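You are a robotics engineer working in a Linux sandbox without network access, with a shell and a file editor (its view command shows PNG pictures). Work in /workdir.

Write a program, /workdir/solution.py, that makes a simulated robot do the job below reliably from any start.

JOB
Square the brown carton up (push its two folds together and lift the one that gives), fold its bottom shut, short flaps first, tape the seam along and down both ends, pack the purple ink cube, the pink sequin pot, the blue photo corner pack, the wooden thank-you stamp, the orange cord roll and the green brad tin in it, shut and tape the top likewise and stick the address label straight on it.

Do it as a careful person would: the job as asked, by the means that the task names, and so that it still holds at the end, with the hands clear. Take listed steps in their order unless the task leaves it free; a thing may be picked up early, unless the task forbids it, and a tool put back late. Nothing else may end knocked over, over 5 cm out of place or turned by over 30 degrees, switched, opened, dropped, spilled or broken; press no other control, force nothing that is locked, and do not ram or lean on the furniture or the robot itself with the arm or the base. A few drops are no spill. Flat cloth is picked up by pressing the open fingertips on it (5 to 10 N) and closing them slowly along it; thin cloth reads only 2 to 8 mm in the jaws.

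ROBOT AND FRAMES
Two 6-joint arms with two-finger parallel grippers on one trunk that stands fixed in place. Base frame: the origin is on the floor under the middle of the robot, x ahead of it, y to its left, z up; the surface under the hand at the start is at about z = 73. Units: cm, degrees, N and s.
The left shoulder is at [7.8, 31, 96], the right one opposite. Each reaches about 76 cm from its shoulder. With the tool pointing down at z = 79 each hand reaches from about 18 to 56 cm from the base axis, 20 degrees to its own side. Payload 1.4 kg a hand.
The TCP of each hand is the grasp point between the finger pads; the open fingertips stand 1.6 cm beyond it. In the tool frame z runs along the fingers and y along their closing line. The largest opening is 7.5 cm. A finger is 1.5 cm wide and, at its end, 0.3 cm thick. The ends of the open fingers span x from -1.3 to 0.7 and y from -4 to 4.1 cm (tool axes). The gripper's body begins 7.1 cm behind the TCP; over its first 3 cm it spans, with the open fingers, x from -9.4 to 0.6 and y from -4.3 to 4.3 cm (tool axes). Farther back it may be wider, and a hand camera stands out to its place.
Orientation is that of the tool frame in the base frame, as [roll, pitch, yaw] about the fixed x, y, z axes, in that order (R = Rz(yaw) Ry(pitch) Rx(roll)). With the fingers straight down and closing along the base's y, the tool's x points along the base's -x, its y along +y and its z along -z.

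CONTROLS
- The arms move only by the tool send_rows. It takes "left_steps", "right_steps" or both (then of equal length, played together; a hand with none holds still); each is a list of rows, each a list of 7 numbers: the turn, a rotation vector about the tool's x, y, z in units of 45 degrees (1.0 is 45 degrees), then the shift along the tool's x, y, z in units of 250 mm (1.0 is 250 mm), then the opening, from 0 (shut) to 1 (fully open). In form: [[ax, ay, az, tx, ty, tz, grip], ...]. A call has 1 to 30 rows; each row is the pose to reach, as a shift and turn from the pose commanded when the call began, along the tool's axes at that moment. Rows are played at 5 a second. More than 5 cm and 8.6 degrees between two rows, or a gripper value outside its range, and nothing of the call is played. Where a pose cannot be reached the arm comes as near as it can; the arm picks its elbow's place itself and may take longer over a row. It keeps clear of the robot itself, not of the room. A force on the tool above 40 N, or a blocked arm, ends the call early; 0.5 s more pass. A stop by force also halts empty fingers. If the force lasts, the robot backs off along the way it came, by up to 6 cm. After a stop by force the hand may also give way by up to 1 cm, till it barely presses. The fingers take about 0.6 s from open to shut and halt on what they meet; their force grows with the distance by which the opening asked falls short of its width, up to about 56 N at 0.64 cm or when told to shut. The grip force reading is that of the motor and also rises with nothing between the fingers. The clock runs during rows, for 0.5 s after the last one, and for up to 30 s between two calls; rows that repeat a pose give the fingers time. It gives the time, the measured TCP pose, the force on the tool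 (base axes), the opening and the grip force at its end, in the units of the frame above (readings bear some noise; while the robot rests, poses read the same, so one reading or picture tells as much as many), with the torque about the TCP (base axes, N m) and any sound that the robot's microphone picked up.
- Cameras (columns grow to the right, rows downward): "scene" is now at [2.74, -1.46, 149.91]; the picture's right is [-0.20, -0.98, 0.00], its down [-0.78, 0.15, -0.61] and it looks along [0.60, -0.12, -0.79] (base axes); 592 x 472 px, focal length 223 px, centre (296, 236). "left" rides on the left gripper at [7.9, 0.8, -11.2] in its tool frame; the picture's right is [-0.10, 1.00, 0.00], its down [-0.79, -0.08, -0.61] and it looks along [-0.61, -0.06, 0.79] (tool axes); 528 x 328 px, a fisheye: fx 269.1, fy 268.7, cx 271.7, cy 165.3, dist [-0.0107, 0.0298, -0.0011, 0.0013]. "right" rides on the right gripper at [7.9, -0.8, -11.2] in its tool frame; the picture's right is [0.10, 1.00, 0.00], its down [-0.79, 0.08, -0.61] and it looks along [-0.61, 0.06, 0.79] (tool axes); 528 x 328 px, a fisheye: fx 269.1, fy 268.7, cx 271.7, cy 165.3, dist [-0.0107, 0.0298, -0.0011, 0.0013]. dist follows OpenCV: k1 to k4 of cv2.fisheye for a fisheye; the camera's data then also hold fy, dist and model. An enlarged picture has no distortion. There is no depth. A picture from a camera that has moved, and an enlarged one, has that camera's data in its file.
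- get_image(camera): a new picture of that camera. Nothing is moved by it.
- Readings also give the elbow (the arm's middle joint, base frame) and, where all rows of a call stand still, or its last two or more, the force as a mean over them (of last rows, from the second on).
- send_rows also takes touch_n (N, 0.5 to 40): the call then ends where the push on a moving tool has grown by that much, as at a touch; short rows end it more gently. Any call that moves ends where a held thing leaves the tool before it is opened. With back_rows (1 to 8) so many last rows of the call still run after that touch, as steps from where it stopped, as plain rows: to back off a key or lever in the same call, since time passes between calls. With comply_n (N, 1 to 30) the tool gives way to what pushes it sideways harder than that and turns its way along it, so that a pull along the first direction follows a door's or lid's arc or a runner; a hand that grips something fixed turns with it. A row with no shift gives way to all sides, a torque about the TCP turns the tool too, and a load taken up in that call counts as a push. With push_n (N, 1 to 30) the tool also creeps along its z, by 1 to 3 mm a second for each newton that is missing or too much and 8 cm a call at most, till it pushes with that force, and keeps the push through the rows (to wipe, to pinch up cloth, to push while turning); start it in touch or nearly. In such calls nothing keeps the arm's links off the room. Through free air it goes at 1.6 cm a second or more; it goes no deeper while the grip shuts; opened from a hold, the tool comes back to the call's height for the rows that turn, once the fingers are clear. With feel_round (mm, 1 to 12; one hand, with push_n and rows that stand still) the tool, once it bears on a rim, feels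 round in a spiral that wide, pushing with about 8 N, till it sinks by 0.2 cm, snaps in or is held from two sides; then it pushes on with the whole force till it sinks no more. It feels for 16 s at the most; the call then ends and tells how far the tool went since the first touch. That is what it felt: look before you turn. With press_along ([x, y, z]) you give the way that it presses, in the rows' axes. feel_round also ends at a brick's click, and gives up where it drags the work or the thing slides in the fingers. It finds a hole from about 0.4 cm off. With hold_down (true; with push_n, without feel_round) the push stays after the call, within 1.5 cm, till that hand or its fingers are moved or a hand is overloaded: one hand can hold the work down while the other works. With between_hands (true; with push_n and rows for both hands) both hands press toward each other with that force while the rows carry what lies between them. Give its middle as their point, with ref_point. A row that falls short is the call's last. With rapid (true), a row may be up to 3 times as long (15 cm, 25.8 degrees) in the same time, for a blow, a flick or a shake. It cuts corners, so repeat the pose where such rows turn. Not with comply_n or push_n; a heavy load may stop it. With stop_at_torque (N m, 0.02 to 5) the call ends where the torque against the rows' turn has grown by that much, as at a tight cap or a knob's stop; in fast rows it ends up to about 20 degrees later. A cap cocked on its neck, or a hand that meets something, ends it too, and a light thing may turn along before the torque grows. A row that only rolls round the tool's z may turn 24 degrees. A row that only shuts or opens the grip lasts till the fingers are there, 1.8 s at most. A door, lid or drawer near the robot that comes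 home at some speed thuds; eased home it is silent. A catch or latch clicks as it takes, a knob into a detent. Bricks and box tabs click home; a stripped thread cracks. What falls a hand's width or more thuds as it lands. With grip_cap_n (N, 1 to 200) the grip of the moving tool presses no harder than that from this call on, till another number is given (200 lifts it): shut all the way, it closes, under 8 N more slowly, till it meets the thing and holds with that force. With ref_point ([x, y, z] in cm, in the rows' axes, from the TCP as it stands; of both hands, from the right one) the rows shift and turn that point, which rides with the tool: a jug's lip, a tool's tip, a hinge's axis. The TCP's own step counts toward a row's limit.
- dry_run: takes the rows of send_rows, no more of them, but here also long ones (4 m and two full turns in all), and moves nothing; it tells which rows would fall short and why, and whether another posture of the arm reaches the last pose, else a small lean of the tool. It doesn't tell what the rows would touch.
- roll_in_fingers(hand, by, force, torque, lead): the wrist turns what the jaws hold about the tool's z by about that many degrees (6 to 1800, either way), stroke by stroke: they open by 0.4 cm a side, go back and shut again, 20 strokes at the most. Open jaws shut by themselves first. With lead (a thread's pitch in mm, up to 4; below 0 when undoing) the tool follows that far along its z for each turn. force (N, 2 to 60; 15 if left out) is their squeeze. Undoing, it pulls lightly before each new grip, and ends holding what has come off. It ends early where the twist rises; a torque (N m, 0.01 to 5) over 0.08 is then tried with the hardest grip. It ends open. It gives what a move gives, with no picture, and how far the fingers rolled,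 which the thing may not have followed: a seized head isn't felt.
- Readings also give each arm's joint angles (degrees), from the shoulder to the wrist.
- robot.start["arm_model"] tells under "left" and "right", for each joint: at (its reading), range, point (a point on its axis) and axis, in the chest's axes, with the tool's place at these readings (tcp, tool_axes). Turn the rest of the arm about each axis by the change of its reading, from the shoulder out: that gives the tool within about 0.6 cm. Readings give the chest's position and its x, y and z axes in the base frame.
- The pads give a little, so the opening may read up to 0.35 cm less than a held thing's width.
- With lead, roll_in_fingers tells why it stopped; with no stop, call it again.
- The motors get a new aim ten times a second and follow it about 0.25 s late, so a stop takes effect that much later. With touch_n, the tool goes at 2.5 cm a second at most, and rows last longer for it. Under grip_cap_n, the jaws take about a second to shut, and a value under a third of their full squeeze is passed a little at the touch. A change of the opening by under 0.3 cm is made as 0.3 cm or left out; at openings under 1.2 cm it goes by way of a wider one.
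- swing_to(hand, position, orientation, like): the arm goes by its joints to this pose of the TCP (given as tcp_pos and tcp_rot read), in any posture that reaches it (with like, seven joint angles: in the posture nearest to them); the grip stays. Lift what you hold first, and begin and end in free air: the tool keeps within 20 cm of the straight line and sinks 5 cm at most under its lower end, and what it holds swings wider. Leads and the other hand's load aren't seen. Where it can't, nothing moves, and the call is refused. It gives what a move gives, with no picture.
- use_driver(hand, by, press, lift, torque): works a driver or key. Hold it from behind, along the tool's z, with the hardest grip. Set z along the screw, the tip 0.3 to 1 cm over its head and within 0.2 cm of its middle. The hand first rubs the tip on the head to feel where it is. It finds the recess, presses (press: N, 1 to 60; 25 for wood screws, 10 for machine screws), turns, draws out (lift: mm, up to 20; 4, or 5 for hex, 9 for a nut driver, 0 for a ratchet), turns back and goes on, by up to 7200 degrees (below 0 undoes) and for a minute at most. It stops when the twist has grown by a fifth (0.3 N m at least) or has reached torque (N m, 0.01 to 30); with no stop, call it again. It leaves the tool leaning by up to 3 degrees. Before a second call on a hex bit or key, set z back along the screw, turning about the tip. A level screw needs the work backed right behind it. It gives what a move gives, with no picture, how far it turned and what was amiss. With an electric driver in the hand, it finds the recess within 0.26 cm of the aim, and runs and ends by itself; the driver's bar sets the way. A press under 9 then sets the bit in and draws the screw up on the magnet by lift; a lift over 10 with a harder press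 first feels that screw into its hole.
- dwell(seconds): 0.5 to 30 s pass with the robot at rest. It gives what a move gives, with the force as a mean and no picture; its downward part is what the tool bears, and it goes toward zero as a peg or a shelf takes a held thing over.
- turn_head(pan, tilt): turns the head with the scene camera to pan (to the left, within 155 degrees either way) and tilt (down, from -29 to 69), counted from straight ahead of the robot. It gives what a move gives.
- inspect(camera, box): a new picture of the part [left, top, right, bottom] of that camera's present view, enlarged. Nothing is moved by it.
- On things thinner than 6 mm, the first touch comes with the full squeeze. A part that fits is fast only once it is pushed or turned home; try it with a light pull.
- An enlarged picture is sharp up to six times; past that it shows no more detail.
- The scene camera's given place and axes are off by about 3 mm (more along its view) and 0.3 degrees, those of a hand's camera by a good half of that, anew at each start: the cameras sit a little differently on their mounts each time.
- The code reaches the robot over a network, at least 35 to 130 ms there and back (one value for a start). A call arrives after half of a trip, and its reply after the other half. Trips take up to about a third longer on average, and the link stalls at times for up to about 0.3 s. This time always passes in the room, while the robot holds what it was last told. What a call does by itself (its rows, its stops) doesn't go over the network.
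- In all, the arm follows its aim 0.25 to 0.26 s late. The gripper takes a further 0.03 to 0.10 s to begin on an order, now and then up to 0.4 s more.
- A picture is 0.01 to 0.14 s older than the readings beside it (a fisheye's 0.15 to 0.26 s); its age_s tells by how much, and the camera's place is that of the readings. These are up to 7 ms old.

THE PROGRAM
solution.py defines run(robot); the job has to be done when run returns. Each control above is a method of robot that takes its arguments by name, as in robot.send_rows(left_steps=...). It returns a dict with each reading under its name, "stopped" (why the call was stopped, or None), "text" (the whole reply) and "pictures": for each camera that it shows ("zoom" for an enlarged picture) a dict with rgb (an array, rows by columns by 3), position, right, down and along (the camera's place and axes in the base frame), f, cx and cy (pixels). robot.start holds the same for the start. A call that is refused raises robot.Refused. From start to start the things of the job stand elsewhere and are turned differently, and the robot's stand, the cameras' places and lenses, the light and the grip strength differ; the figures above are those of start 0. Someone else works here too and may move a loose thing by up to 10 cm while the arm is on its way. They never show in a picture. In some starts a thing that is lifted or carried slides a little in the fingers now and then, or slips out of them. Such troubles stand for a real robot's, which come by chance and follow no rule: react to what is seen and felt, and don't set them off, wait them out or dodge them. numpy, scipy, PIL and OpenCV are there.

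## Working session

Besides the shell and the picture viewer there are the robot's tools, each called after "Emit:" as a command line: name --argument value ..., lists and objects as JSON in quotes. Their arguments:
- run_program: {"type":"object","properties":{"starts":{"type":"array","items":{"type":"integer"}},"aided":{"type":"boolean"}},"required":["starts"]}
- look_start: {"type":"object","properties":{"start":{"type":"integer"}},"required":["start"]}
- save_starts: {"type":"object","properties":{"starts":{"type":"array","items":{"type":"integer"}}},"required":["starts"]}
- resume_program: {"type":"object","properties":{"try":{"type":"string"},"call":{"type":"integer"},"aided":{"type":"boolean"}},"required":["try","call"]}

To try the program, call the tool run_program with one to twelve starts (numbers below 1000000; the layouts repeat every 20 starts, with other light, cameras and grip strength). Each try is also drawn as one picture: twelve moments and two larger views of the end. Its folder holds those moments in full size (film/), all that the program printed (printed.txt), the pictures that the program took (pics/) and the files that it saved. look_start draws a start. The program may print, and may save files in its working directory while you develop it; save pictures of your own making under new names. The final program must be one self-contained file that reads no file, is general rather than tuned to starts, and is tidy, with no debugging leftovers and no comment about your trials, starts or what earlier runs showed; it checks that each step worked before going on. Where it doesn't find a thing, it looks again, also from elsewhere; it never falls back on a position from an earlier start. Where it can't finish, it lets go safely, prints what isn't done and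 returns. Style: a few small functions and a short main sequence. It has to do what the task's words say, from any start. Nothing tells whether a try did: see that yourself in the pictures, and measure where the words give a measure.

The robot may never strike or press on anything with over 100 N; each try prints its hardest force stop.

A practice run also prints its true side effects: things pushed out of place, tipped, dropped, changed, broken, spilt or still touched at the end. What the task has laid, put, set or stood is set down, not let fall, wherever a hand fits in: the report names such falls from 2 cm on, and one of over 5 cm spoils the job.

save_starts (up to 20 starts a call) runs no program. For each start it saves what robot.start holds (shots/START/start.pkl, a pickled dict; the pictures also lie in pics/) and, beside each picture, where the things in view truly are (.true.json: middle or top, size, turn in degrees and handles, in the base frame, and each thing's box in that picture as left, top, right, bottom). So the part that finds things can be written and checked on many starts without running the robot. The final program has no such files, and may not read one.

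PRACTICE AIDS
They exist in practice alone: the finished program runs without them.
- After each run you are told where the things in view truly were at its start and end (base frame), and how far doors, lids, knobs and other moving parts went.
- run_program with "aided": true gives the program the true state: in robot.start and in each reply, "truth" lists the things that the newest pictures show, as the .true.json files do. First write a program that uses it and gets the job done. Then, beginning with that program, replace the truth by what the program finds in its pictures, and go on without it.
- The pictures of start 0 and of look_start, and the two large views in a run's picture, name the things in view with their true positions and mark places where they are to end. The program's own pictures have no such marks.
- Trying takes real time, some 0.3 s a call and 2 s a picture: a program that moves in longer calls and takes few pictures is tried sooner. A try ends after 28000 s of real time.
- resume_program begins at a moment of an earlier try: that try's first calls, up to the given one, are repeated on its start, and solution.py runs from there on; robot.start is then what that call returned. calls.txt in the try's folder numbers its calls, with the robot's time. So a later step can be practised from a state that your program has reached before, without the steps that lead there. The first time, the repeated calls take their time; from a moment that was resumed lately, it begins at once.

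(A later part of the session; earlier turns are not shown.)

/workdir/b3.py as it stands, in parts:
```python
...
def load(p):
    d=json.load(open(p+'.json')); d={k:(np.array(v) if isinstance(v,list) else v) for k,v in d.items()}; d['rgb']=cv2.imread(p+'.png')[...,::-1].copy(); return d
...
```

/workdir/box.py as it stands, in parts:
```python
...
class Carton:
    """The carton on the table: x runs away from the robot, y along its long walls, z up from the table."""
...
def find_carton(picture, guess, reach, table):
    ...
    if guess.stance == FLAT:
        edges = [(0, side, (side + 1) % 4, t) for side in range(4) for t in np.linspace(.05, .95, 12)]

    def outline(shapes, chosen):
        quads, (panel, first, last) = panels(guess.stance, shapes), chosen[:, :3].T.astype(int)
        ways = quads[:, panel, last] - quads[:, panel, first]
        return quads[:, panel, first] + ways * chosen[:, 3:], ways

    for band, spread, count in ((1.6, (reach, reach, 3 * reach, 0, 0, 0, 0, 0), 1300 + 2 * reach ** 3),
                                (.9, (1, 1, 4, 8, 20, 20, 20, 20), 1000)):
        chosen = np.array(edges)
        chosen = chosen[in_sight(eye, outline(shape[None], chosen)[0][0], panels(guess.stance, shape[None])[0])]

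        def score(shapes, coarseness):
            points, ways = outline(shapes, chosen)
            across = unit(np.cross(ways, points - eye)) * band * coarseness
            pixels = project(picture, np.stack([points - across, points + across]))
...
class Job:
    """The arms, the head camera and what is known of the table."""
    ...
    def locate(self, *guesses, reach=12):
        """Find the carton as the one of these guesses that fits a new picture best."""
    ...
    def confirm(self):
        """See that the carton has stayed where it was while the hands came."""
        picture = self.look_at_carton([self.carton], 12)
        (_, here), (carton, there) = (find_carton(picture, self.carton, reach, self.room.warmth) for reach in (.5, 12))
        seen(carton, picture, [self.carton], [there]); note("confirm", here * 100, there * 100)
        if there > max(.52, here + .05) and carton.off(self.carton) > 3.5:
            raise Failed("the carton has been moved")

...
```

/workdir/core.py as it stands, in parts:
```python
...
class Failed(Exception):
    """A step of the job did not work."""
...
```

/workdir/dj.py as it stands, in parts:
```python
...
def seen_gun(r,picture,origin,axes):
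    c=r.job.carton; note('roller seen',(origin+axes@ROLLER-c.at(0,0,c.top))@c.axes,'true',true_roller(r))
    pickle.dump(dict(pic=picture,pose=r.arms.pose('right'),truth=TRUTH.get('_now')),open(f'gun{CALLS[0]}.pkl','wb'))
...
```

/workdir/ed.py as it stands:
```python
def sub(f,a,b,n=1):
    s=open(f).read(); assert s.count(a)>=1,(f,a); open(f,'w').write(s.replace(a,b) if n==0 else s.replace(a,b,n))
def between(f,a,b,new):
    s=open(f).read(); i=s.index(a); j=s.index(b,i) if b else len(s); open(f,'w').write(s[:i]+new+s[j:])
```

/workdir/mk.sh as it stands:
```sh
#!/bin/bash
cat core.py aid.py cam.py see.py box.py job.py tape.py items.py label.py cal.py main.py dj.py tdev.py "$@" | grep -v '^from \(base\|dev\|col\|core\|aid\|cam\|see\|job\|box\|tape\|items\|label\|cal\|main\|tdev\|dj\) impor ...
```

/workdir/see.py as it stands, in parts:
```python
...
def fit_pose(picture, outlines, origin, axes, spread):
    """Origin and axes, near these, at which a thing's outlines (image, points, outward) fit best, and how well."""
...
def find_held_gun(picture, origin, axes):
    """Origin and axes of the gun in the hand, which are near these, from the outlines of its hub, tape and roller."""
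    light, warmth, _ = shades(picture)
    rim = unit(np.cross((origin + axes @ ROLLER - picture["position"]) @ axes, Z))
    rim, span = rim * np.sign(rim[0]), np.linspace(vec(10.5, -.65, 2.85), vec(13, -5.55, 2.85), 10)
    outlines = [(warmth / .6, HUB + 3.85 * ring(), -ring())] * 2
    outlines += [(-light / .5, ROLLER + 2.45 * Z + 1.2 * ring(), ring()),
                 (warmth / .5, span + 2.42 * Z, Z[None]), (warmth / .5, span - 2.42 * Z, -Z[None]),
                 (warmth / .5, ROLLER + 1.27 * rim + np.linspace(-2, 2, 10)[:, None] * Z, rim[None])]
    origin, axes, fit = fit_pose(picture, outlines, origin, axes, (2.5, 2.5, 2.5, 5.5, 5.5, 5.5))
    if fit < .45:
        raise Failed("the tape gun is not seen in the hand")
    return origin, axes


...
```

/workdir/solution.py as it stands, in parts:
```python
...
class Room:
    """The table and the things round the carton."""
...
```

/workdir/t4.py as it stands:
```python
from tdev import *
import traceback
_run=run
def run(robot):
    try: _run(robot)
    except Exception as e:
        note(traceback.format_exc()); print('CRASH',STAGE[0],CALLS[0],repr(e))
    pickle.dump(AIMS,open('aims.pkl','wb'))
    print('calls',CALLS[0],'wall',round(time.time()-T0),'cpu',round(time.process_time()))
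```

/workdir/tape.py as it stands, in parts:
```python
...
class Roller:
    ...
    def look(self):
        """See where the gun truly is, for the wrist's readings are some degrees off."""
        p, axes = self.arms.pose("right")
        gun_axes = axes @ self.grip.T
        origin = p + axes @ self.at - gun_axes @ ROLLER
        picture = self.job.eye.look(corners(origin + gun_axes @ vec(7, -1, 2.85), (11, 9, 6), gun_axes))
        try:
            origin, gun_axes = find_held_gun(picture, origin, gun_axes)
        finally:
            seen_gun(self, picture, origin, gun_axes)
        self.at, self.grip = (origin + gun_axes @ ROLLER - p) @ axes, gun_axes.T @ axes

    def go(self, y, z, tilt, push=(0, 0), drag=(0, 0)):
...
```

View /tmp/m.png

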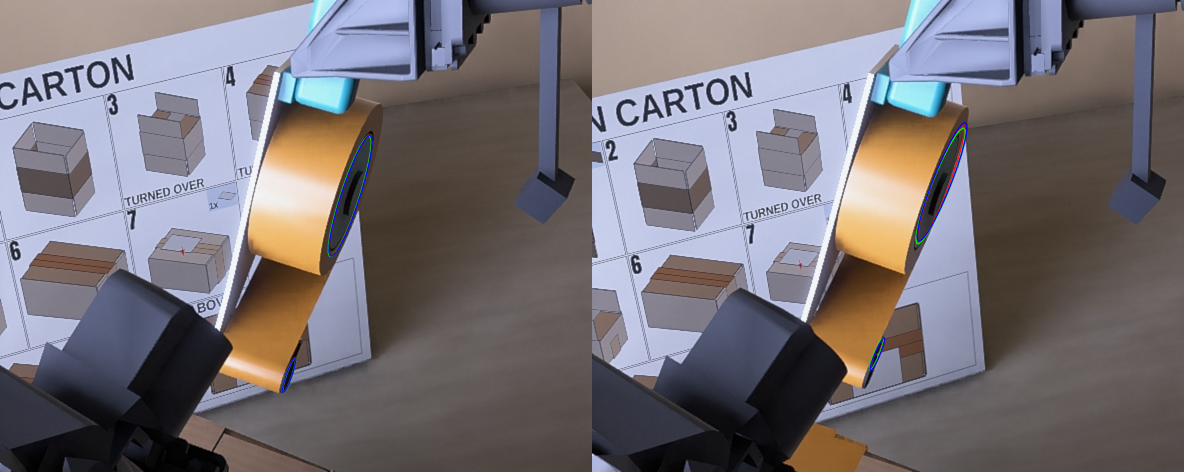

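```bash
cd /workdir; python3 - <<'E'
from ed import *
sub('see.py','''    origin, axes, fit = fit_pose(picture, outlines, origin, axes, (2.5, 2.5, 2.5, 5.5, 5.5, 5.5))
    if fit < .45:
        raise Failed("the tape gun is not seen in the hand")
    return origin, axes
''','''    *seen, fit = fit_pose(picture, outlines, origin, axes, (2.5, 2.5, 2.5, 5.5, 5.5, 5.5))
    return seen if fit > .66 else (origin, axes)
''')
sub('tape.py','''        try:
            origin, gun_axes = find_held_gun(picture, origin, gun_axes)
        finally:
            seen_gun(self, picture, origin, gun_axes)
''','''        origin, gun_axes = find_held_gun(picture, origin, gun_axes)
        seen_gun(self, picture, origin, gun_axes)
''')
E
./mk.sh t4.py
```

```text
(no output)
```

Emit:
run_program --starts '[20,25,36,22]' --aided true

```text
start 20: the program ran to its end; ended at 244 s after 106 calls; force stops 0; side effects: none; picture: runs/104_start20/film.png
truly, at the start (base frame, cm): brown carton middle [55.8, -20.5, 73.2], turned -85.0 degrees; purple ink cube middle [56.6, 5.8, 74.6], turned 105.0 degrees; brown carton inside top [51.3, -20.8, 80.8], turned -85.0 degrees; pink sequin pot middle [54.1, 13.0, 74.8], turned 110.0 degrees; blue photo corner pack middle [51.7, 20.2, 74.7], turned 106.0 degrees; wooden thank-you stamp middle [49.4, 3.4, 74.7], turned 111.0 degrees; orange cord roll middle [46.9, 10.5, 74.9], turned 107.0 degrees; green brad tin middle [44.5, 17.7, 74.5], turned 112.0 degrees; address label middle [68.8, 4.6, 80.5], turned -105.0 degrees; brown carton left bottom flap middle [47.0, -17.7, 73.8], turned to 0.0 degrees (shut 90.0, open 0.0); window handle middle [49.4, 47.9, 110.7], turned to 0.0 degrees (shut 0.0, open 90.0); brown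 carton front bottom flap middle [46.9, -21.2, 73.2], turned to 0.0 degrees (shut 90.0, open 0.0); brown carton left wall middle [55.5, -17.0, 73.8], turned to 2.0 degrees (shut 90.0, open 0.0); brown carton back bottom flap middle [48.2, -36.1, 74.1], turned to 0.0 degrees (shut 90.0, open 0.0); brown carton back wall middle [57.1, -35.4, 74.1], turned to 178.0 degrees (shut 90.0, open 0.0); brown carton left top flap middle [64.0, -16.2, 73.8], turned to 0.0 degrees (shut 90.0, open 0.0)
truly, at the end (base frame, cm): brown carton middle [55.8, -20.5, 73.2], turned -85.0 degrees; purple ink cube middle [56.6, 5.8, 74.6], turned 105.0 degrees; brown carton inside top [51.3, -20.8, 80.8], turned -85.0 degrees; pink sequin pot middle [54.1, 13.0, 74.8], turned 110.0 degrees; blue photo corner pack middle [51.7, 20.2, 74.7], turned 106.0 degrees; wooden thank-you stamp middle [49.4, 3.4, 74.7], turned 111.0 degrees; orange cord roll middle [46.9, 10.5, 74.9], turned 107.0 degrees; green brad tin middle [44.5, 17.7, 74.5], turned 112.0 degrees; address label middle [68.8, 4.6, 80.5], turned -105.0 degrees; brown carton left wall middle [55.5, -17.0, 73.8], turned to 2.0 degrees (shut 90.0, open 0.0); brown carton left bottom flap middle [47.0, -17.7, 73.8], turned to 0.0 degrees (shut 90.0, open 0.0); brown carton left top flap middle [64.0, -16.2, 73.8], turned to 0.0 degrees (shut 90.0, open 0.0); brown carton front bottom flap middle [46.9, -21.2, 73.2], turned to 0.0 degrees (shut 90.0, open 0.0); brown carton front top flap middle [64.6, -19.7, 73.2], turned to 0.0 degrees (shut 90.0, open 0.0); supplies tray middle [50.5, 11.8, 73.5], turned 109.0 degrees; label feeder middle [71.3, 3.9, 76.7], turned -105.0 degrees
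truly, parts that move: brown carton left bottom flap turns from 90 (shut) to 0 (open) degrees: 0 at the start, 0 to 0 on the way, 0 at the end; window handle turns from 0 (shut) to 90 (open) degrees: 0 at the start, 0 to 0 on the way, 0 at the end; brown carton front bottom flap turns from 90 (shut) to 0 (open) degrees: 0 at the start, 0 to 0 on the way, 0 at the end; brown carton left wall turns from 90 (shut) to 0 (open) degrees: 2 at the start, 2 to 2 on the way, 2 at the end; brown carton back bottom flap turns from 90 (shut) to 0 (open) degrees: 0 at the start, 0 to 0 on the way, 0 at the end; brown carton back wall turns from 90 (shut) to 0 (open) degrees: 178 at the start, 178 to 178 on the way, 178 at the end; brown carton left top flap turns from 90 (shut) to 0 (open) degrees: 0 at the start, 0 to 0 on the way, 0 at the end; brown carton front top flap turns from 90 (shut) to 0 (open) degrees: 0 at the start, 0 to 0 on the way, 0 at the end
CRASH square_up 106 TypeError("'float' object cannot be interpreted as an integer")
calls 106 wall 477 cpu 12

start 25: the program ran to its end; ended at 250 s after 107 calls; force stops 0; side effects: none; picture: runs/104_start25/film.png
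truly, at the start (base frame, cm): brown carton middle [50.6, -16.7, 73.2], turned -88.0 degrees; purple ink cube middle [35.7, 21.6, 74.6], turned -92.0 degrees; brown carton inside top [46.2, -16.8, 80.8], turned -88.0 degrees; pink sequin pot middle [36.0, 14.0, 74.8], turned -87.0 degrees; blue photo corner pack middle [36.3, 6.4, 74.7], turned -91.0 degrees; wooden thank-you stamp middle [43.3, 21.9, 74.7], turned -86.0 degrees; orange cord roll middle [43.6, 14.3, 74.9], turned -90.0 degrees; green brad tin middle [43.9, 6.7, 74.5], turned -85.0 degrees; address label middle [55.5, 11.8, 80.5], turned -79.0 degrees; window handle middle [39.3, 52.9, 110.7], turned to 0.0 degrees (shut 0.0, open 90.0); brown carton left bottom flap middle [42.0, -13.4, 73.8], turned to 0.0 degrees (shut 90.0, open 0.0); brown carton front bottom flap middle [41.7, -17.0, 73.2], turned to 0.0 degrees (shut 90.0, open 0.0); brown carton left wall middle [50.5, -13.2, 73.8], turned to 2.0 degrees (shut 90.0, open 0.0); brown carton back bottom flap middle [42.2, -31.9, 74.1], turned to 0.0 degrees (shut 90.0, open 0.0); brown carton back wall middle [51.1, -31.6, 74.1], turned to 178.0 degrees (shut 90.0, open 0.0); brown carton left top flap middle [59.0, -12.9, 73.8], turned to 0.0 degrees (shut 90.0, open 0.0)
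truly, at the end (base frame, cm): brown carton middle [50.6, -16.7, 73.2], turned -88.0 degrees; purple ink cube middle [35.7, 21.6, 74.6], turned -92.0 degrees; brown carton inside top [46.2, -16.8, 80.8], turned -88.0 degrees; pink sequin pot middle [36.0, 14.0, 74.8], turned -87.0 degrees; blue photo corner pack middle [36.3, 6.4, 74.7], turned -91.0 degrees; wooden thank-you stamp middle [43.3, 21.9, 74.7], turned -86.0 degrees; orange cord roll middle [43.6, 14.3, 74.9], turned -90.0 degrees; green brad tin middle [43.9, 6.7, 74.5], turned -85.0 degrees; address label middle [55.5, 11.8, 80.5], turned -79.0 degrees; brown carton left wall middle [50.5, -13.2, 73.8], turned to 2.0 degrees (shut 90.0, open 0.0); brown carton left bottom flap middle [42.0, -13.4, 73.8], turned to 0.0 degrees (shut 90.0, open 0.0); brown carton left top flap middle [59.0, -12.9, 73.8], turned to 0.0 degrees (shut 90.0, open 0.0); brown carton front bottom flap middle [41.7, -17.0, 73.2], turned to 0.0 degrees (shut 90.0, open 0.0); brown carton front top flap middle [59.5, -16.4, 73.2], turned to 0.0 degrees (shut 90.0, open 0.0); label feeder middle [58.1, 12.3, 76.7], turned -79.0 degrees; supplies tray middle [39.8, 14.2, 73.5], turned -88.0 degrees
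truly, parts that move: window handle turns from 0 (shut) to 90 (open) degrees: 0 at the start, 0 to 0 on the way, 0 at the end; brown carton left bottom flap turns from 90 (shut) to 0 (open) degrees: 0 at the start, 0 to 0 on the way, 0 at the end; brown carton front bottom flap turns from 90 (shut) to 0 (open) degrees: 0 at the start, 0 to 0 on the way, 0 at the end; brown carton left wall turns from 90 (shut) to 0 (open) degrees: 2 at the start, 2 to 2 on the way, 2 at the end; brown carton back bottom flap turns from 90 (shut) to 0 (open) degrees: 0 at the start, 0 to 0 on the way, 0 at the end; brown carton back wall turns from 90 (shut) to 0 (open) degrees: 178 at the start, 178 to 178 on the way, 178 at the end; brown carton left top flap turns from 90 (shut) to 0 (open) degrees: 0 at the start, 0 to 0 on the way, 0 at the end; brown carton front top flap turns from 90 (shut) to 0 (open) degrees: 0 at the start, 0 to 0 on the way, 0 at the end
CRASH square_up 107 TypeError("'float' object cannot be interpreted as an integer")
calls 107 wall 450 cpu 13

start 36: the program ran to its end; ended at 253 s after 108 calls; force stops 0; side effects: none; picture: runs/104_start36/film.png
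truly, at the start (base frame, cm): brown carton middle [32.8, -9.7, 73.2], turned -84.0 degrees; purple ink cube middle [29.9, 11.1, 74.6], turned 85.0 degrees; brown carton inside top [28.4, -10.2, 80.8], turned -84.0 degrees; pink sequin pot middle [30.0, 18.7, 74.8], turned 90.0 degrees; blue photo corner pack middle [30.2, 26.3, 74.7], turned 86.0 degrees; wooden thank-you stamp middle [22.3, 11.3, 74.7], turned 91.0 degrees; orange cord roll middle [22.4, 18.9, 74.9], turned 87.0 degrees; green brad tin middle [22.6, 26.5, 74.5], turned 92.0 degrees; address label middle [49.2, 19.0, 80.5], turned -85.0 degrees; brown carton left wall middle [32.5, -6.2, 73.8], turned to 2.0 degrees (shut 90.0, open 0.0); brown carton left bottom flap middle [24.0, -7.1, 73.8], turned to 0.0 degrees (shut 90.0, open 0.0); brown carton front bottom flap middle [24.0, -10.6, 73.2], turned to 0.0 degrees (shut 90.0, open 0.0); supplies tray middle [26.2, 18.8, 73.5], turned 89.0 degrees; brown carton left top flap middle [40.9, -5.3, 73.8], turned to 0.0 degrees (shut 90.0, open 0.0); brown carton front top flap middle [41.7, -8.8, 73.2], turned to 0.0 degrees (shut 90.0, open 0.0); label feeder middle [51.7, 19.2, 76.7], turned -85.0 degrees
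truly, at the end (base frame, cm): brown carton middle [32.8, -9.7, 73.2], turned -84.0 degrees; purple ink cube middle [29.9, 11.1, 74.6], turned 85.0 degrees; brown carton inside top [28.4, -10.2, 80.8], turned -84.0 degrees; pink sequin pot middle [30.0, 18.7, 74.8], turned 90.0 degrees; blue photo corner pack middle [30.2, 26.3, 74.7], turned 86.0 degrees; wooden thank-you stamp middle [22.3, 11.3, 74.7], turned 91.0 degrees; orange cord roll middle [22.4, 18.9, 74.9], turned 87.0 degrees; green brad tin middle [22.6, 26.5, 74.5], turned 92.0 degrees; address label middle [49.2, 19.0, 80.5], turned -85.0 degrees; brown carton left wall middle [32.5, -6.2, 73.8], turned to 2.0 degrees (shut 90.0, open 0.0); brown carton left bottom flap middle [24.0, -7.1, 73.8], turned to 0.0 degrees (shut 90.0, open 0.0); brown carton left top flap middle [40.9, -5.3, 73.8], turned to 0.0 degrees (shut 90.0, open 0.0); brown carton front bottom flap middle [24.0, -10.6, 73.2], turned to 0.0 degrees (shut 90.0, open 0.0); brown carton front top flap middle [41.7, -8.8, 73.2], turned to 0.0 degrees (shut 90.0, open 0.0); supplies tray middle [26.2, 18.8, 73.5], turned 89.0 degrees; label feeder middle [51.7, 19.2, 76.7], turned -85.0 degrees
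truly, parts that move: brown carton left wall turns from 90 (shut) to 0 (open) degrees: 2 at the start, 2 to 2 on the way, 2 at the end; brown carton left bottom flap turns from 90 (shut) to 0 (open) degrees: 0 at the start, 0 to 0 on the way, 0 at the end; brown carton front bottom flap turns from 90 (shut) to 0 (open) degrees: 0 at the start, 0 to 0 on the way, 0 at the end; brown carton left top flap turns from 90 (shut) to 0 (open) degrees: 0 at the start, 0 to 0 on the way, 0 at the end; brown carton front top flap turns from 90 (shut) to 0 (open) degrees: 0 at the start, 0 to 0 on the way, 0 at the end; brown carton back wall turns from 90 (shut) to 0 (open) degrees: 178 at the start, 178 to 178 on the way, 178 at the end; brown carton back bottom flap turns from 90 (shut) to 0 (open) degrees: 0 at the start, 0 to 0 on the way, 0 at the end; brown carton back top flap turns from 90 (shut) to 0 (open) degrees: 0 at the start, 0 to 0 on the way, 0 at the end
CRASH square_up 108 TypeError("'float' object cannot be interpreted as an integer")
calls 108 wall 462 cpu 12

start 22: the program ran to its end; ended at 244 s after 106 calls; force stops 0; side effects: none; picture: runs/104_start22/film.png
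truly, at the start (base frame, cm): brown carton middle [54.3, -15.0, 73.2], turned -98.0 degrees; purple ink cube middle [50.5, 7.2, 74.6], turned 68.0 degrees; brown carton inside top [49.8, -14.4, 80.8], turned -98.0 degrees; pink sequin pot middle [52.9, 14.4, 74.8], turned 73.0 degrees; blue photo corner pack middle [55.3, 21.6, 74.7], turned 69.0 degrees; wooden thank-you stamp middle [43.3, 9.6, 74.7], turned 74.0 degrees; orange cord roll middle [45.7, 16.8, 74.9], turned 70.0 degrees; green brad tin middle [48.1, 24.0, 74.5], turned 75.0 degrees; address label middle [69.0, 6.4, 80.5], turned -96.0 degrees; brown carton front bottom flap middle [45.5, -13.7, 73.2], turned to 0.0 degrees (shut 90.0, open 0.0); brown carton left bottom flap middle [46.3, -10.3, 73.8], turned to 0.0 degrees (shut 90.0, open 0.0); brown carton back bottom flap middle [43.3, -28.6, 74.1], turned to 0.0 degrees (shut 90.0, open 0.0); brown carton right bottom flap middle [43.2, -32.1, 73.4], turned to -0.0 degrees (shut 90.0, open 0.0); window handle middle [49.4, 47.9, 110.7], turned to 0.0 degrees (shut 0.0, open 90.0); brown carton left wall middle [54.8, -11.5, 73.8], turned to 2.0 degrees (shut 90.0, open 0.0); brown carton back wall middle [52.1, -29.8, 74.1], turned to 178.0 degrees (shut 90.0, open 0.0)
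truly, at the end (base frame, cm): brown carton middle [54.3, -15.0, 73.2], turned -98.0 degrees; purple ink cube middle [50.5, 7.2, 74.6], turned 68.0 degrees; brown carton inside top [49.8, -14.4, 80.8], turned -98.0 degrees; pink sequin pot middle [52.9, 14.4, 74.8], turned 73.0 degrees; blue photo corner pack middle [55.3, 21.6, 74.7], turned 69.0 degrees; wooden thank-you stamp middle [43.3, 9.6, 74.7], turned 74.0 degrees; orange cord roll middle [45.7, 16.8, 74.9], turned 70.0 degrees; green brad tin middle [48.1, 24.0, 74.5], turned 75.0 degrees; address label middle [69.0, 6.4, 80.5], turned -96.0 degrees; brown carton left wall middle [54.8, -11.5, 73.8], turned to 2.0 degrees (shut 90.0, open 0.0); brown carton left bottom flap middle [46.3, -10.3, 73.8], turned to 0.0 degrees (shut 90.0, open 0.0); brown carton left top flap middle [63.2, -12.7, 73.8], turned to 0.0 degrees (shut 90.0, open 0.0); brown carton front bottom flap middle [45.5, -13.7, 73.2], turned to 0.0 degrees (shut 90.0, open 0.0); brown carton front top flap middle [63.0, -16.3, 73.2], turned to 0.0 degrees (shut 90.0, open 0.0); label feeder middle [71.6, 6.1, 76.7], turned -96.0 degrees; supplies tray middle [49.3, 15.6, 73.5], turned 72.0 degrees
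truly, parts that move: brown carton front bottom flap turns from 90 (shut) to 0 (open) degrees: 0 at the start, 0 to 0 on the way, 0 at the end; brown carton left bottom flap turns from 90 (shut) to 0 (open) degrees: 0 at the start, 0 to 0 on the way, 0 at the end; brown carton back bottom flap turns from 90 (shut) to 0 (open) degrees: 0 at the start, 0 to 0 on the way, 0 at the end; brown carton right bottom flap turns from 90 (shut) to 0 (open) degrees: -0 at the start, -0 to -0 on the way, -0 at the end; window handle turns from 0 (shut) to 90 (open) degrees: 0 at the start, 0 to 0 on the way, 0 at the end; brown carton left wall turns from 90 (shut) to 0 (open) degrees: 2 at the start, 2 to 2 on the way, 2 at the end; brown carton back wall turns from 90 (shut) to 0 (open) degrees: 178 at the start, 178 to 178 on the way, 178 at the end; brown carton left top flap turns from 90 (shut) to 0 (open) degrees: 0 at the start, 0 to 0 on the way, 0 at the end
CRASH square_up 106 TypeError("'float' object cannot be interpreted as an integer")
calls 106 wall 456 cpu 13
```

```bash
cd /workdir; python3 - <<'E'
from ed import *
sub('box.py','1300 + 2 * reach ** 3','1300 + 2 * int(reach) ** 3')
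E
./mk.sh t4.py; cat > c3.py <<'E'
import sys,pickle,glob,time
exec(open('solution.py').read())
def note(*a): print(*a)
def seen(*a): pass
class E:
    def look(s,p): return D['pic']
for f in sys.argv[1:]:
    D=pickle.load(open(f,'rb')); J=Job.__new__(Job); J.eye=E(); J.room=Room.__new__(Room); J.room.warmth=pickle.loads([v for v in pickle.load(open(f.rsplit('/',1)[0]+'/aims.pkl','rb')).values() if len(v)>2][-1][2])[1]['warmth']
    J.locate(Carton(*D['guess'],D['stance'],D['flaps'])); J.confirm()
    J.carton=Carton(J.carton.foot[0]+4,J.carton.foot[1]-3,J.carton.yaw,D['stance'],D['flaps'])
    try: J.confirm(); print('missed')
    except Failed as e: print(e)
E
python3 c3.py $(ls runs/103_start1/look*.pkl | head -5); cat runs/104_start20/log.txt | cut -c1-200 | tail -20; python3 -m pyflakes solution.py 2>&1 | head
```

```text
confirm 90.64410423449739 90.43320810214315
confirm 39.25272113392091 90.62883928011736
the carton has been moved
confirm 90.72823887222647 90.62668133602459
confirm 39.076496086622164 90.70230054798768
the carton has been moved
confirm 82.65274656985635 82.46557971324006
confirm 35.81167977376159 82.5918492921165
the carton has been moved
confirm 86.70320546612218 86.78227175583041
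confirm 34.760052725561344 87.06810464532172
the carton has been moved
confirm 73.67997400954278 74.03953825254855
confirm 54.94080701244941 77.59532017645175
the carton has been moved
    ~~~~~~~~~~^^^^^^^^^^^^^^^^^^^^^^^^^^^^
  File "solution.py", line 792, in stand_tips
    job.confirm()
    ~~~~~~~~~~~^^
  File "solution.py", line 721, in confirm
    (_, here), (carton, there) = (find_carton(picture, self.carton, reach, self.room.warmth) for reach in (.5, 12))
    ^^^^^^^^^^^^^^^^^^^^^^^^^^
  File "solution.py", line 721, in <genexpr>
    (_, here), (carton, there) = (find_carton(picture, self.carton, reach, self.room.warmth) for reach in (.5, 12))
                                  ~~~~~~~~~~~^^^^^^^^^^^^^^^^^^^^^^^^^^^^^^^^^^^^^^^^^^^^^^^
  File "solution.py", line 677, in find_carton
    shape, fit = search(score, shape, spread, count, 16)
                 ~~~~~~^^^^^^^^^^^^^^^^^^^^^^^^^^^^^^^^^
  File "solution.py", line 452, in search
    tried = guess + random.uniform(-1, 1, (first, len(guess))) * spread
                    ~~~~~~~~~~~~~~^^^^^^^^^^^^^^^^^^^^^^^^^^^^
  File "numpy/random/_generator.pyx", line 1098, in numpy.random._generator.Generator.uniform
  File "numpy/random/_common.pyx", line 655, in numpy.random._common.cont
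TypeError: 'float' object cannot be interpreted as an integer
python3.13: No module named pyflakes
```

Emit:
run_program --starts '[20,25,36,22]' --aided true

```text
start 20: the program ran to its end; ended at 542 s after 240 calls; force stops 0; side effects: none; picture: runs/105_start20/film.png
truly, at the start (base frame, cm): brown carton middle [55.8, -20.5, 73.2], turned -85.0 degrees; purple ink cube middle [56.6, 5.8, 74.6], turned 105.0 degrees; brown carton inside top [51.3, -20.8, 80.8], turned -85.0 degrees; pink sequin pot middle [54.1, 13.0, 74.8], turned 110.0 degrees; blue photo corner pack middle [51.7, 20.2, 74.7], turned 106.0 degrees; wooden thank-you stamp middle [49.4, 3.4, 74.7], turned 111.0 degrees; orange cord roll middle [46.9, 10.5, 74.9], turned 107.0 degrees; green brad tin middle [44.5, 17.7, 74.5], turned 112.0 degrees; address label middle [68.8, 4.6, 80.5], turned -105.0 degrees; brown carton left bottom flap middle [47.0, -17.7, 73.8], turned to 0.0 degrees (shut 90.0, open 0.0); window handle middle [49.4, 47.9, 110.7], turned to 0.0 degrees (shut 0.0, open 90.0); brown carton front bottom flap middle [46.9, -21.2, 73.2], turned to 0.0 degrees (shut 90.0, open 0.0); brown carton left wall middle [55.5, -17.0, 73.8], turned to 2.0 degrees (shut 90.0, open 0.0); brown carton back bottom flap middle [48.2, -36.1, 74.1], turned to 0.0 degrees (shut 90.0, open 0.0); brown carton back wall middle [57.1, -35.4, 74.1], turned to 178.0 degrees (shut 90.0, open 0.0); brown carton left top flap middle [64.0, -16.2, 73.8], turned to 0.0 degrees (shut 90.0, open 0.0)
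truly, at the end (base frame, cm): brown carton middle [43.3, -25.8, 85.6], turned -51.0 degrees; purple ink cube middle [56.3, 6.3, 74.6], turned 103.0 degrees; brown carton inside top [49.3, -21.0, 90.1], turned -51.0 degrees; pink sequin pot middle [54.0, 13.6, 74.8], turned 108.0 degrees; blue photo corner pack middle [51.7, 20.9, 74.7], turned 104.0 degrees; wooden thank-you stamp middle [49.1, 4.1, 74.7], turned 109.0 degrees; orange cord roll middle [46.8, 11.3, 74.9], turned 106.0 degrees; green brad tin middle [44.5, 18.6, 74.5], turned 110.0 degrees; address label middle [68.8, 4.6, 80.5], turned -105.0 degrees; brown carton front bottom flap middle [43.2, -25.9, 94.5], turned to -1.5 degrees (shut 90.0, open 0.0)
truly, parts that move: brown carton left bottom flap turns from 90 (shut) to 0 (open) degrees: 0 at the start, 0 to 16.1 on the way, 3.8 at the end; window handle turns from 0 (shut) to 90 (open) degrees: 0 at the start, 0 to 0 on the way, 0 at the end; brown carton front bottom flap turns from 90 (shut) to 0 (open) degrees: 0 at the start, -11 to 0.6 on the way, -1.5 at the end; brown carton left wall turns from 90 (shut) to 0 (open) degrees: 2 at the start, 2 to 135 on the way, 71.6 at the end; brown carton back bottom flap turns from 90 (shut) to 0 (open) degrees: 0 at the start, -14.2 to 4.1 on the way, -2.6 at the end; brown carton back wall turns from 90 (shut) to 0 (open) degrees: 178 at the start, 45 to 178 on the way, 108.4 at the end; brown carton left top flap turns from 90 (shut) to 0 (open) degrees: 0 at the start, 0 to 0.2 on the way, 0.1 at the end; brown carton front top flap turns from 90 (shut) to 0 (open) degrees: 0 at the start, -1.2 to 1.2 on the way, -1.2 at the end
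A setback in fold_short_flaps: the short flaps do not fold
A setback in fold_short_flaps: the short flaps do not fold
A setback in fold_short_flaps: the right hand does not reach there
A setback in fold_short_flaps: the right hand does not reach there
A setback in fold_short_flaps: the right hand does not reach there
Stopped, because fold_short_flaps does not work. Not done: shut and tape the bottom; turn the carton over; pack the items; shut and tape the top; stick the label on; put the tape gun back
calls 240 wall 985 cpu 20

start 25: the program ran to its end; ended at 1724 s after 860 calls; force stops 0; side effects: none; picture: runs/105_start25/film.png
truly, at the start (base frame, cm): brown carton middle [50.6, -16.7, 73.2], turned -88.0 degrees; purple ink cube middle [35.7, 21.6, 74.6], turned -92.0 degrees; brown carton inside top [46.2, -16.8, 80.8], turned -88.0 degrees; pink sequin pot middle [36.0, 14.0, 74.8], turned -87.0 degrees; blue photo corner pack middle [36.3, 6.4, 74.7], turned -91.0 degrees; wooden thank-you stamp middle [43.3, 21.9, 74.7], turned -86.0 degrees; orange cord roll middle [43.6, 14.3, 74.9], turned -90.0 degrees; green brad tin middle [43.9, 6.7, 74.5], turned -85.0 degrees; address label middle [55.5, 11.8, 80.5], turned -79.0 degrees; window handle middle [39.3, 52.9, 110.7], turned to 0.0 degrees (shut 0.0, open 90.0); brown carton left bottom flap middle [42.0, -13.4, 73.8], turned to 0.0 degrees (shut 90.0, open 0.0); brown carton front bottom flap middle [41.7, -17.0, 73.2], turned to 0.0 degrees (shut 90.0, open 0.0); brown carton left wall middle [50.5, -13.2, 73.8], turned to 2.0 degrees (shut 90.0, open 0.0); brown carton back bottom flap middle [42.2, -31.9, 74.1], turned to 0.0 degrees (shut 90.0, open 0.0);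 brown carton back wall middle [51.1, -31.6, 74.1], turned to 178.0 degrees (shut 90.0, open 0.0); brown carton left top flap middle [59.0, -12.9, 73.8], turned to 0.0 degrees (shut 90.0, open 0.0)
truly, at the end (base frame, cm): brown carton middle [47.9, -15.4, 78.2], turned -54.0 degrees; brown carton inside top [41.7, -20.0, 73.8], turned -54.0 degrees; blue photo corner pack middle [38.6, -17.7, 75.0], turned 128.0 degrees; wooden thank-you stamp middle [48.0, -21.7, 75.0], turned -51.0 degrees; orange cord roll middle [45.1, -17.2, 74.9], turned -84.0 degrees; green brad tin middle [42.0, -22.0, 74.4], turned 15.0 degrees; address label middle [38.9, -22.2, 83.5], turned -143.0 degrees; supplies tray middle [39.8, 14.1, 73.5], turned -88.0 degrees; brown carton back wall middle [35.9, -25.0, 78.2], turned to 92.5 degrees (shut 90.0, open 0.0); brown carton back top flap middle [39.0, -22.8, 83.3], turned to 90.2 degrees (shut 90.0, open 0.0); teal tape gun middle [47.2, -53.4, 75.9], turned 13.0 degrees; brown carton right top flap middle [46.1, -26.2, 82.9], turned to 89.9 degrees (shut 90.0, open 0.0)
truly, parts that move: window handle turns from 0 (shut) to 90 (open) degrees: 0 at the start, 0 to 0 on the way, 0 at the end; brown carton left bottom flap turns from 90 (shut) to 0 (open) degrees: 0 at the start, 0 to 146 on the way, 89.7 at the end; brown carton front bottom flap turns from 90 (shut) to 0 (open) degrees: 0 at the start, 0 to 90.3 on the way, 90 at the end; brown carton left wall turns from 90 (shut) to 0 (open) degrees: 2 at the start, 2 to 135 on the way, 87.5 at the end; brown carton back bottom flap turns from 90 (shut) to 0 (open) degrees: 0 at the start, -6.8 to 90.3 on the way, 90 at the end; brown carton back wall turns from 90 (shut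) to 0 (open) degrees: 178 at the start, 45 to 178 on the way, 92.5 at the end; brown carton left top flap turns from 90 (shut) to 0 (open) degrees: 0 at the start, -0.8 to 145.7 on the way, 89.9 at the end; brown carton front top flap turns from 90 (shut) to 0 (open) degrees: 0 at the start, -0.4 to 90.3 on the way, 90.2 at the end
The carton is packed, taped and labelled.
calls 860 wall 3585 cpu 57

start 36: the program ran to its end; ended at 1730 s after 795 calls; force stops 0; side effects: none; picture: runs/105_start36/film.png
truly, at the start (base frame, cm): brown carton middle [32.8, -9.7, 73.2], turned -84.0 degrees; purple ink cube middle [29.9, 11.1, 74.6], turned 85.0 degrees; brown carton inside top [28.4, -10.2, 80.8], turned -84.0 degrees; pink sequin pot middle [30.0, 18.7, 74.8], turned 90.0 degrees; blue photo corner pack middle [30.2, 26.3, 74.7], turned 86.0 degrees; wooden thank-you stamp middle [22.3, 11.3, 74.7], turned 91.0 degrees; orange cord roll middle [22.4, 18.9, 74.9], turned 87.0 degrees; green brad tin middle [22.6, 26.5, 74.5], turned 92.0 degrees; address label middle [49.2, 19.0, 80.5], turned -85.0 degrees; brown carton left wall middle [32.5, -6.2, 73.8], turned to 2.0 degrees (shut 90.0, open 0.0); brown carton left bottom flap middle [24.0, -7.1, 73.8], turned to 0.0 degrees (shut 90.0, open 0.0); brown carton front bottom flap middle [24.0, -10.6, 73.2], turned to 0.0 degrees (shut 90.0, open 0.0); supplies tray middle [26.2, 18.8, 73.5], turned 89.0 degrees; brown carton left top flap middle [40.9, -5.3, 73.8], turned to 0.0 degrees (shut 90.0, open 0.0); brown carton front top flap middle [41.7, -8.8, 73.2], turned to 0.0 degrees (shut 90.0, open 0.0); label feeder middle [51.7, 19.2, 76.7], turned -85.0 degrees
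truly, at the end (base frame, cm): brown carton middle [48.5, -13.8, 78.2], turned -54.0 degrees; purple ink cube middle [42.4, -10.2, 74.9], turned 42.0 degrees; brown carton inside top [42.3, -18.4, 73.8], turned -54.0 degrees; pink sequin pot middle [45.9, -25.7, 75.1], turned 130.0 degrees; blue photo corner pack middle [39.2, -17.0, 75.0], turned -51.0 degrees; wooden thank-you stamp middle [47.8, -19.2, 75.1], turned 125.0 degrees; orange cord roll middle [45.6, -14.9, 74.9], turned 139.0 degrees; green brad tin middle [43.3, -18.4, 77.1], turned 25.0 degrees; address label middle [39.7, -20.9, 83.5], turned -143.0 degrees; supplies tray middle [26.1, 18.8, 73.5], turned 89.0 degrees; teal tape gun middle [35.4, -42.5, 75.9], turned 2.0 degrees; brown carton back wall middle [36.5, -23.5, 78.2], turned to 92.5 degrees (shut 90.0, open 0.0); brown carton back top flap middle [39.6, -21.2, 83.3], turned to 90.2 degrees (shut 90.0, open 0.0); label feeder middle [51.7, 19.2, 76.7], turned -85.0 degrees; brown carton right top flap middle [46.7, -24.7, 82.9], turned to 89.9 degrees (shut 90.0, open 0.0)
truly, parts that move: brown carton left wall turns from 90 (shut) to 0 (open) degrees: 2 at the start, 2 to 135 on the way, 87.5 at the end; brown carton left bottom flap turns from 90 (shut) to 0 (open) degrees: 0 at the start, 0 to 144.4 on the way, 89.7 at the end; brown carton front bottom flap turns from 90 (shut) to 0 (open) degrees: 0 at the start, 0 to 90.4 on the way, 90 at the end; brown carton left top flap turns from 90 (shut) to 0 (open) degrees: 0 at the start, -1.7 to 147.9 on the way, 89.9 at the end; brown carton front top flap turns from 90 (shut) to 0 (open) degrees: 0 at the start, -1.4 to 90.3 on the way, 90.2 at the end; brown carton back wall turns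 from 90 (shut) to 0 (open) degrees: 178 at the start, 45 to 178 on the way, 92.5 at the end; brown carton back bottom flap turns from 90 (shut) to 0 (open) degrees: 0 at the start, -13.2 to 90.3 on the way, 90 at the end; brown carton back top flap turns from 90 (shut) to 0 (open) degrees: 0 at the start, -0.6 to 90.3 on the way, 90.2 at the end
The carton is packed, taped and labelled.
calls 795 wall 3464 cpu 58

start 22: the program ran to its end; ended at 783 s after 377 calls; force stops 0; side effects: none; picture: runs/105_start22/film.png
truly, at the start (base frame, cm): brown carton middle [54.3, -15.0, 73.2], turned -98.0 degrees; purple ink cube middle [50.5, 7.2, 74.6], turned 68.0 degrees; brown carton inside top [49.8, -14.4, 80.8], turned -98.0 degrees; pink sequin pot middle [52.9, 14.4, 74.8], turned 73.0 degrees; blue photo corner pack middle [55.3, 21.6, 74.7], turned 69.0 degrees; wooden thank-you stamp middle [43.3, 9.6, 74.7], turned 74.0 degrees; orange cord roll middle [45.7, 16.8, 74.9], turned 70.0 degrees; green brad tin middle [48.1, 24.0, 74.5], turned 75.0 degrees; address label middle [69.0, 6.4, 80.5], turned -96.0 degrees; brown carton front bottom flap middle [45.5, -13.7, 73.2], turned to 0.0 degrees (shut 90.0, open 0.0); brown carton left bottom flap middle [46.3, -10.3, 73.8], turned to 0.0 degrees (shut 90.0, open 0.0); brown carton back bottom flap middle [43.3, -28.6, 74.1], turned to 0.0 degrees (shut 90.0, open 0.0); brown carton right bottom flap middle [43.2, -32.1, 73.4], turned to -0.0 degrees (shut 90.0, open 0.0); window handle middle [49.4, 47.9, 110.7], turned to 0.0 degrees (shut 0.0, open 90.0); brown carton left wall middle [54.8, -11.5, 73.8], turned to 2.0 degrees (shut 90.0, open 0.0); brown carton back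 wall middle [52.1, -29.8, 74.1], turned to 178.0 degrees (shut 90.0, open 0.0)
truly, at the end (base frame, cm): brown carton middle [43.9, -23.5, 85.6], turned -46.0 degrees; purple ink cube middle [50.5, 7.2, 74.6], turned 68.0 degrees; brown carton inside top [49.4, -18.1, 90.1], turned -46.0 degrees; pink sequin pot middle [52.9, 14.4, 74.8], turned 73.0 degrees; blue photo corner pack middle [55.3, 21.6, 74.7], turned 69.0 degrees; wooden thank-you stamp middle [43.3, 9.6, 74.7], turned 74.0 degrees; orange cord roll middle [45.7, 16.8, 74.9], turned 70.0 degrees; green brad tin middle [48.1, 24.0, 74.5], turned 75.0 degrees; address label middle [69.0, 6.4, 80.5], turned -96.0 degrees; window handle middle [49.4, 47.9, 110.7], turned to 0.0 degrees (shut 0.0, open 90.0); supplies tray middle [49.3, 15.6, 73.5], turned 72.0 degrees; brown carton front bottom flap middle [46.7, -20.8, 90.7], turned to 90.3 degrees (shut 90.0, open 0.0)
truly, parts that move: brown carton front bottom flap turns from 90 (shut) to 0 (open) degrees: 0 at the start, 0 to 90.4 on the way, 90.3 at the end; brown carton left bottom flap turns from 90 (shut) to 0 (open) degrees: 0 at the start, 0 to 145.3 on the way, 90 at the end; brown carton back bottom flap turns from 90 (shut) to 0 (open) degrees: 0 at the start, -13.6 to 90.3 on the way, 90.1 at the end; brown carton right bottom flap turns from 90 (shut) to 0 (open) degrees: -0 at the start, -0 to 147.3 on the way, 90 at the end; window handle turns from 0 (shut) to 90 (open) degrees: 0 at the start, 0 to 0 on the way, 0 at the end; brown carton left wall turns from 90 (shut) to 0 (open) degrees: 2 at the start, 2 to 135 on the way, 87.4 at the end; brown carton back wall turns from 90 (shut) to 0 (open) degrees: 178 at the start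, 45 to 178 on the way, 92.6 at the end; brown carton left top flap turns from 90 (shut) to 0 (open) degrees: 0 at the start, 0 to 0 on the way, -0 at the end
A setback in quarter_turn: the right hand does not reach there
A setback in quarter_turn: the right hand does not reach there
A setback in quarter_turn: the right hand does not reach there
A setback in quarter_turn: the right hand does not reach there
A setback in quarter_turn: the right hand does not reach there
Stopped, because quarter_turn does not work. Not done: turn the carton over; pack the items; shut and tape the top; stick the label on; put the tape gun back
calls 377 wall 1543 cpu 30
```

```bash
cd /workdir; sed -n '/==== set_up/,$p' runs/105_start20/log.txt | cut -c1-230 | grep -v "touch\|meet" | head -110
```

```text
[103] ==== set_up wall 408 cpu 10
[103] ==== square_up wall 408 cpu 10
[103] easiest left (16, 54, 0) margin 2.0 gap -0.9
[106]  C[55.8, -20.5, 73.2] yaw-85 tilt0 w 2.0
[106] carton (0, 0) [ 56.1 -21.1] 5.1 skew 0.1 fit [74.] moved [-0.  -0.2  0.3] err [ 0.3 -0.6  0.1]
[106] confirm 73.7 73.9
[113]  C[56.2, -27.7, 73.2] yaw-87 tilt0 w 2.0
[113] carton (0, 0) [ 56.6 -28.6] 3.3 skew 4.5 fit [70.] moved [-0.2 -0.5 -1.5] err [ 0.4 -0.9  0.3]
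[113] easiest left (0, 35, 40) margin 19.0 gap 2.1
[113] easiest right (3.5, 12, 40) margin 27.0 gap 0.3
[116]  C[56.2, -27.7, 73.2] yaw-87 tilt0 w 2.0
[116] carton (0, 0) [ 56.6 -28.2] 2.9 skew 1.0 fit [83.] moved [ 0.   0.4 -0.4] err [ 0.4 -0.5 -0.1]
[116] confirm 82.8 83.0
[136] 10.7 [  1.4 -13.8  -0.1] [-6.4  9.  10.4] 76.2
[137] 20.6 [  1.9 -15.5   1.7] [-4.5  9.1  9.5] 78.7
[138] 38.4 [ 1.7 -7.   2. ] [-4.3  7.5  8.2] 82.9
[139] 67.3 [ 3.4 -2.9  1.4] [-4.8  7.2  8.6] 87.4
[139] span 31.4
[141] 98 r [ 54.6 -29.8  88.6] err [ 0.3 -0.6  0.2] rerr [-1.7 -0.9 -0.2] F [ 1.4 -2.6 -0.1] o 7.5
[141]  C[52.7, -21.7, 73.3] yaw-75 tilt1 w 100.4
[145] press r [ 55.1 -29.7  88.2] err [ 0.7 -0.5  0.8] rerr [-1.6 -2.3 -0.1] F [ 0.2 -1.   3.9] o 7.5
[145]  C[52.9, -21.7, 73.2] yaw-75 tilt0 w 101.2
[148] lean 99.5 107.8 [ 0.7 -1.4  2.6] 3.8
[149] lean 104.0 113.2 [-0.2 -1.6  3.6] 3.3
[150] lean 108.5 118.0 [-1.6 -0.7  3.1] 2.8
[151] lean 113.0 123.2 [-0.5  0.6  3.1] 2.2
[152] lean 117.5 128.5 [-2.7 -0.1  2.6] 1.4
[153] lean 122.0 132.4 [-1.3 -0.1  2. ] 0.7
[154] lean 126.5 135.0 [-3.5 -1.2  6.7] 0.2
[155]  C[53.4, -21.6, 73.2] yaw-73 tilt0 w 135.0
[158]  C[52.4, -20.7, 73.2] yaw-75 tilt0 w 90.0
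[158] carton (1, 0) [ 52.7 -20.5] 15.0 skew 3.4 fit [85. 45.] moved [ 1.7  2.  15. ] err [0.3 0.2 0. ]
[158] ==== stand_up wall 618 cpu 12
[158] easiest left (40, 20, 2.5) margin 20.0 gap 4.4
[162] 0.3
[162]  C[52.1, -20.8, 73.4] yaw-75 tilt2 bbf=-14 w 92.4
[163] [-0.4 -0.6 -0.5]
[163]  C[45.2, -18.9, 78.1] yaw-76 tilt23 bbf=-2 w 91.2
[164] [-2.7  2.  -0.9]
[164]  C[32.0, -15.3, 86.8] yaw-78 tilt72 bbf=-2 w 91.2
[165] [-0.7 -0.4 -1.4]
[165]  C[31.6, -15.0, 85.6] yaw-78 tilt74 bbf=-2 w 91.2
[166] [-4.   0.8  5.3]
[166]  C[38.0, -14.1, 86.3] yaw-77 tilt90 bbf=4 w 88.9
[167]  C[38.1, -14.2, 86.1] yaw-77 tilt90 w 88.7
[169]  C[38.1, -14.2, 86.1] yaw-77 tilt90 w 88.7
[169] carton (2, 0) [ 46.4 -13. ] 11.7 skew 0.3 fit [83. 61.] moved [-0.1 -0.  -0.4] err [ 0.9 -0.5 -1.3]
[169] ==== seal wall 676 cpu 13
[169] ==== fold_short_flaps wall 676 cpu 13
[169] easiest left (0,) margin 23.0 gap 2.6
[169] easiest right (12,) margin 14.0 gap 1.2
[182] SETBACK the short flaps do not fold
[182] REACH left 10 11 [ 44.3  -3.2 103.1] [ 38.  55.  13.  93.  72. -40.]
[183] STOPPED ['left hand out of reach, approached as far as the arm can: row 8 (row 8: joint 4 at its end (1 is at the shoulder); short by 0.9 cm and 0.0 degrees)']
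[184] REACH left 0 28 [44.5 -3.3 99.8] [ 38.  57.  17.  88.  72. -40.]
[188]  C[36.7, -11.6, 85.6] yaw-61 tilt90 lbf=2 w 65.3
[188] carton (2, 0) [43.9 -9. ] 30.6 skew -9.6 fit [51. 65.] moved [-2.5  4.  18.8] err [ 0.5 -1.1  1.6]
[188] ==== fold_short_flaps wall 751 cpu 15
[188] easiest left (0,) margin 44.0 gap 2.6
[188] easiest right (16,) margin 6.0 gap 0.7
[205] 90 [-0.2  5.9  9.2] [-3.1 -4.8 17.3] [-0.1 -0.  -0.6] [ 0.4 -1.  -1.1]
[205]  C[41.7, -11.4, 85.5] yaw-27 tilt89 lbf=12 fbf=-10 bbf=-3 rbf=4 w 26.3
[205] SETBACK the short flaps do not fold
[206] STOPPED stopped in row 7 (right hand): the held thing left the tool; the commanded pose is now the measured one
[208] STOPPED stopped in row 7 (right hand): the held thing left the tool; the commanded pose is now the measured one
[208] TIGHT way left 0.2 0
[209] TIGHT way right -0.0 0
[212]  C[43.3, -25.8, 85.6] yaw-51 tilt90 w 90.0
[212] carton (2, 0) [ 50.6 -23.1] 37.2 skew -10.4 fit [57. 69.] moved [  6.7 -14.1   6.7] err [ 1.3 -2.1 -1.8]
[212] ==== fold_short_flaps wall 846 cpu 16
[212] easiest left (4,) margin -48.0 gap 2.1
[212] easiest right (16,) margin -64.0 gap -0.8
[213] SETBACK the right hand does not reach there
[213] REACH left 9 10 [ 39.9  -9.5 103.5] [50. 54. 13. 84. 91. -6.]
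[214] REACH left 0 25 [ 39.9  -9.5 103.5] [50. 54. 13. 84. 91. -6.]
[216]  C[43.3, -25.8, 85.6] yaw-51 tilt90 w 90.0
[216] carton (2, 0) [ 51.5 -24.4] 38.4 skew -10.4 fit [57. 70.] moved [ 0.9 -1.3  1.2] err [ 2.3 -3.4 -0.6]
[216] ==== fold_short_flaps wall 872 cpu 17
[216] easiest left (4,) margin -64.0 gap 2.1
[216] easiest right (16,) margin -79.0 gap -0.1
[217] SETBACK the right hand does not reach there
[217] REACH left 9 10 [ 40.7 -11.2 103.6] [50. 55. 13. 82. 92. -4.]
[218] STOPPED ["left hand out of reach, approached as far as the arm can: row 7 (row 7: the arm can't take that pose from this posture; short by 0.7 cm and 0.0 degrees)"]
[218] REACH left 0 30 [ 40.9 -11.4 100.6] [50. 55. 19. 76. 92. -4.]
[220]  C[43.3, -25.8, 85.6] yaw-51 tilt90 w 90.0
[220] carton (2, 0) [ 51.8 -24.4] 38.4 skew -10.4 fit [62. 69.] moved [ 0.3 -0.1  0. ] err [ 2.5 -3.5 -0.6]
[220] ==== fold_short_flaps wall 898 cpu 18
[220] easiest left (4,) margin -66.0 gap 2.1
[220] easiest right (16,) margin -81.0 gap 0.1
[221] SETBACK the right hand does not reach there
[221] REACH left 9 10 [ 40.8 -11.3 103.2] [50. 56. 13. 82. 92. -4.]
[222] STOPPED ["left hand out of reach, approached as far as the arm can: row 7 (row 7: the arm can't take that pose from this posture; short by 1.1 cm and 0.0 degrees)"]
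[222] REACH left 0 25 [ 41.1 -11.5  99.3] [50. 59. 14. 79. 92. -4.]
[224]  C[43.3, -25.8, 85.6] yaw-51 tilt90 w 90.0
[224] carton (2, 0) [ 51.9 -24.4] 36.4 skew -10.4 fit [53. 72.] moved [ 0.1  0.1 -2. ] err [ 2.7 -3.4 -2.6]
[225] easiest right (0, (30, 0), 0) margin 17.0 gap 4.9
[231] gun 2.2 [-1.3  1.6  0.1] [44.7, -63.2, 75.9] yaw 23.0 tilt 0 z [73.0, 78.8] [ 44.9 -63.9  73. ] 24.5
```

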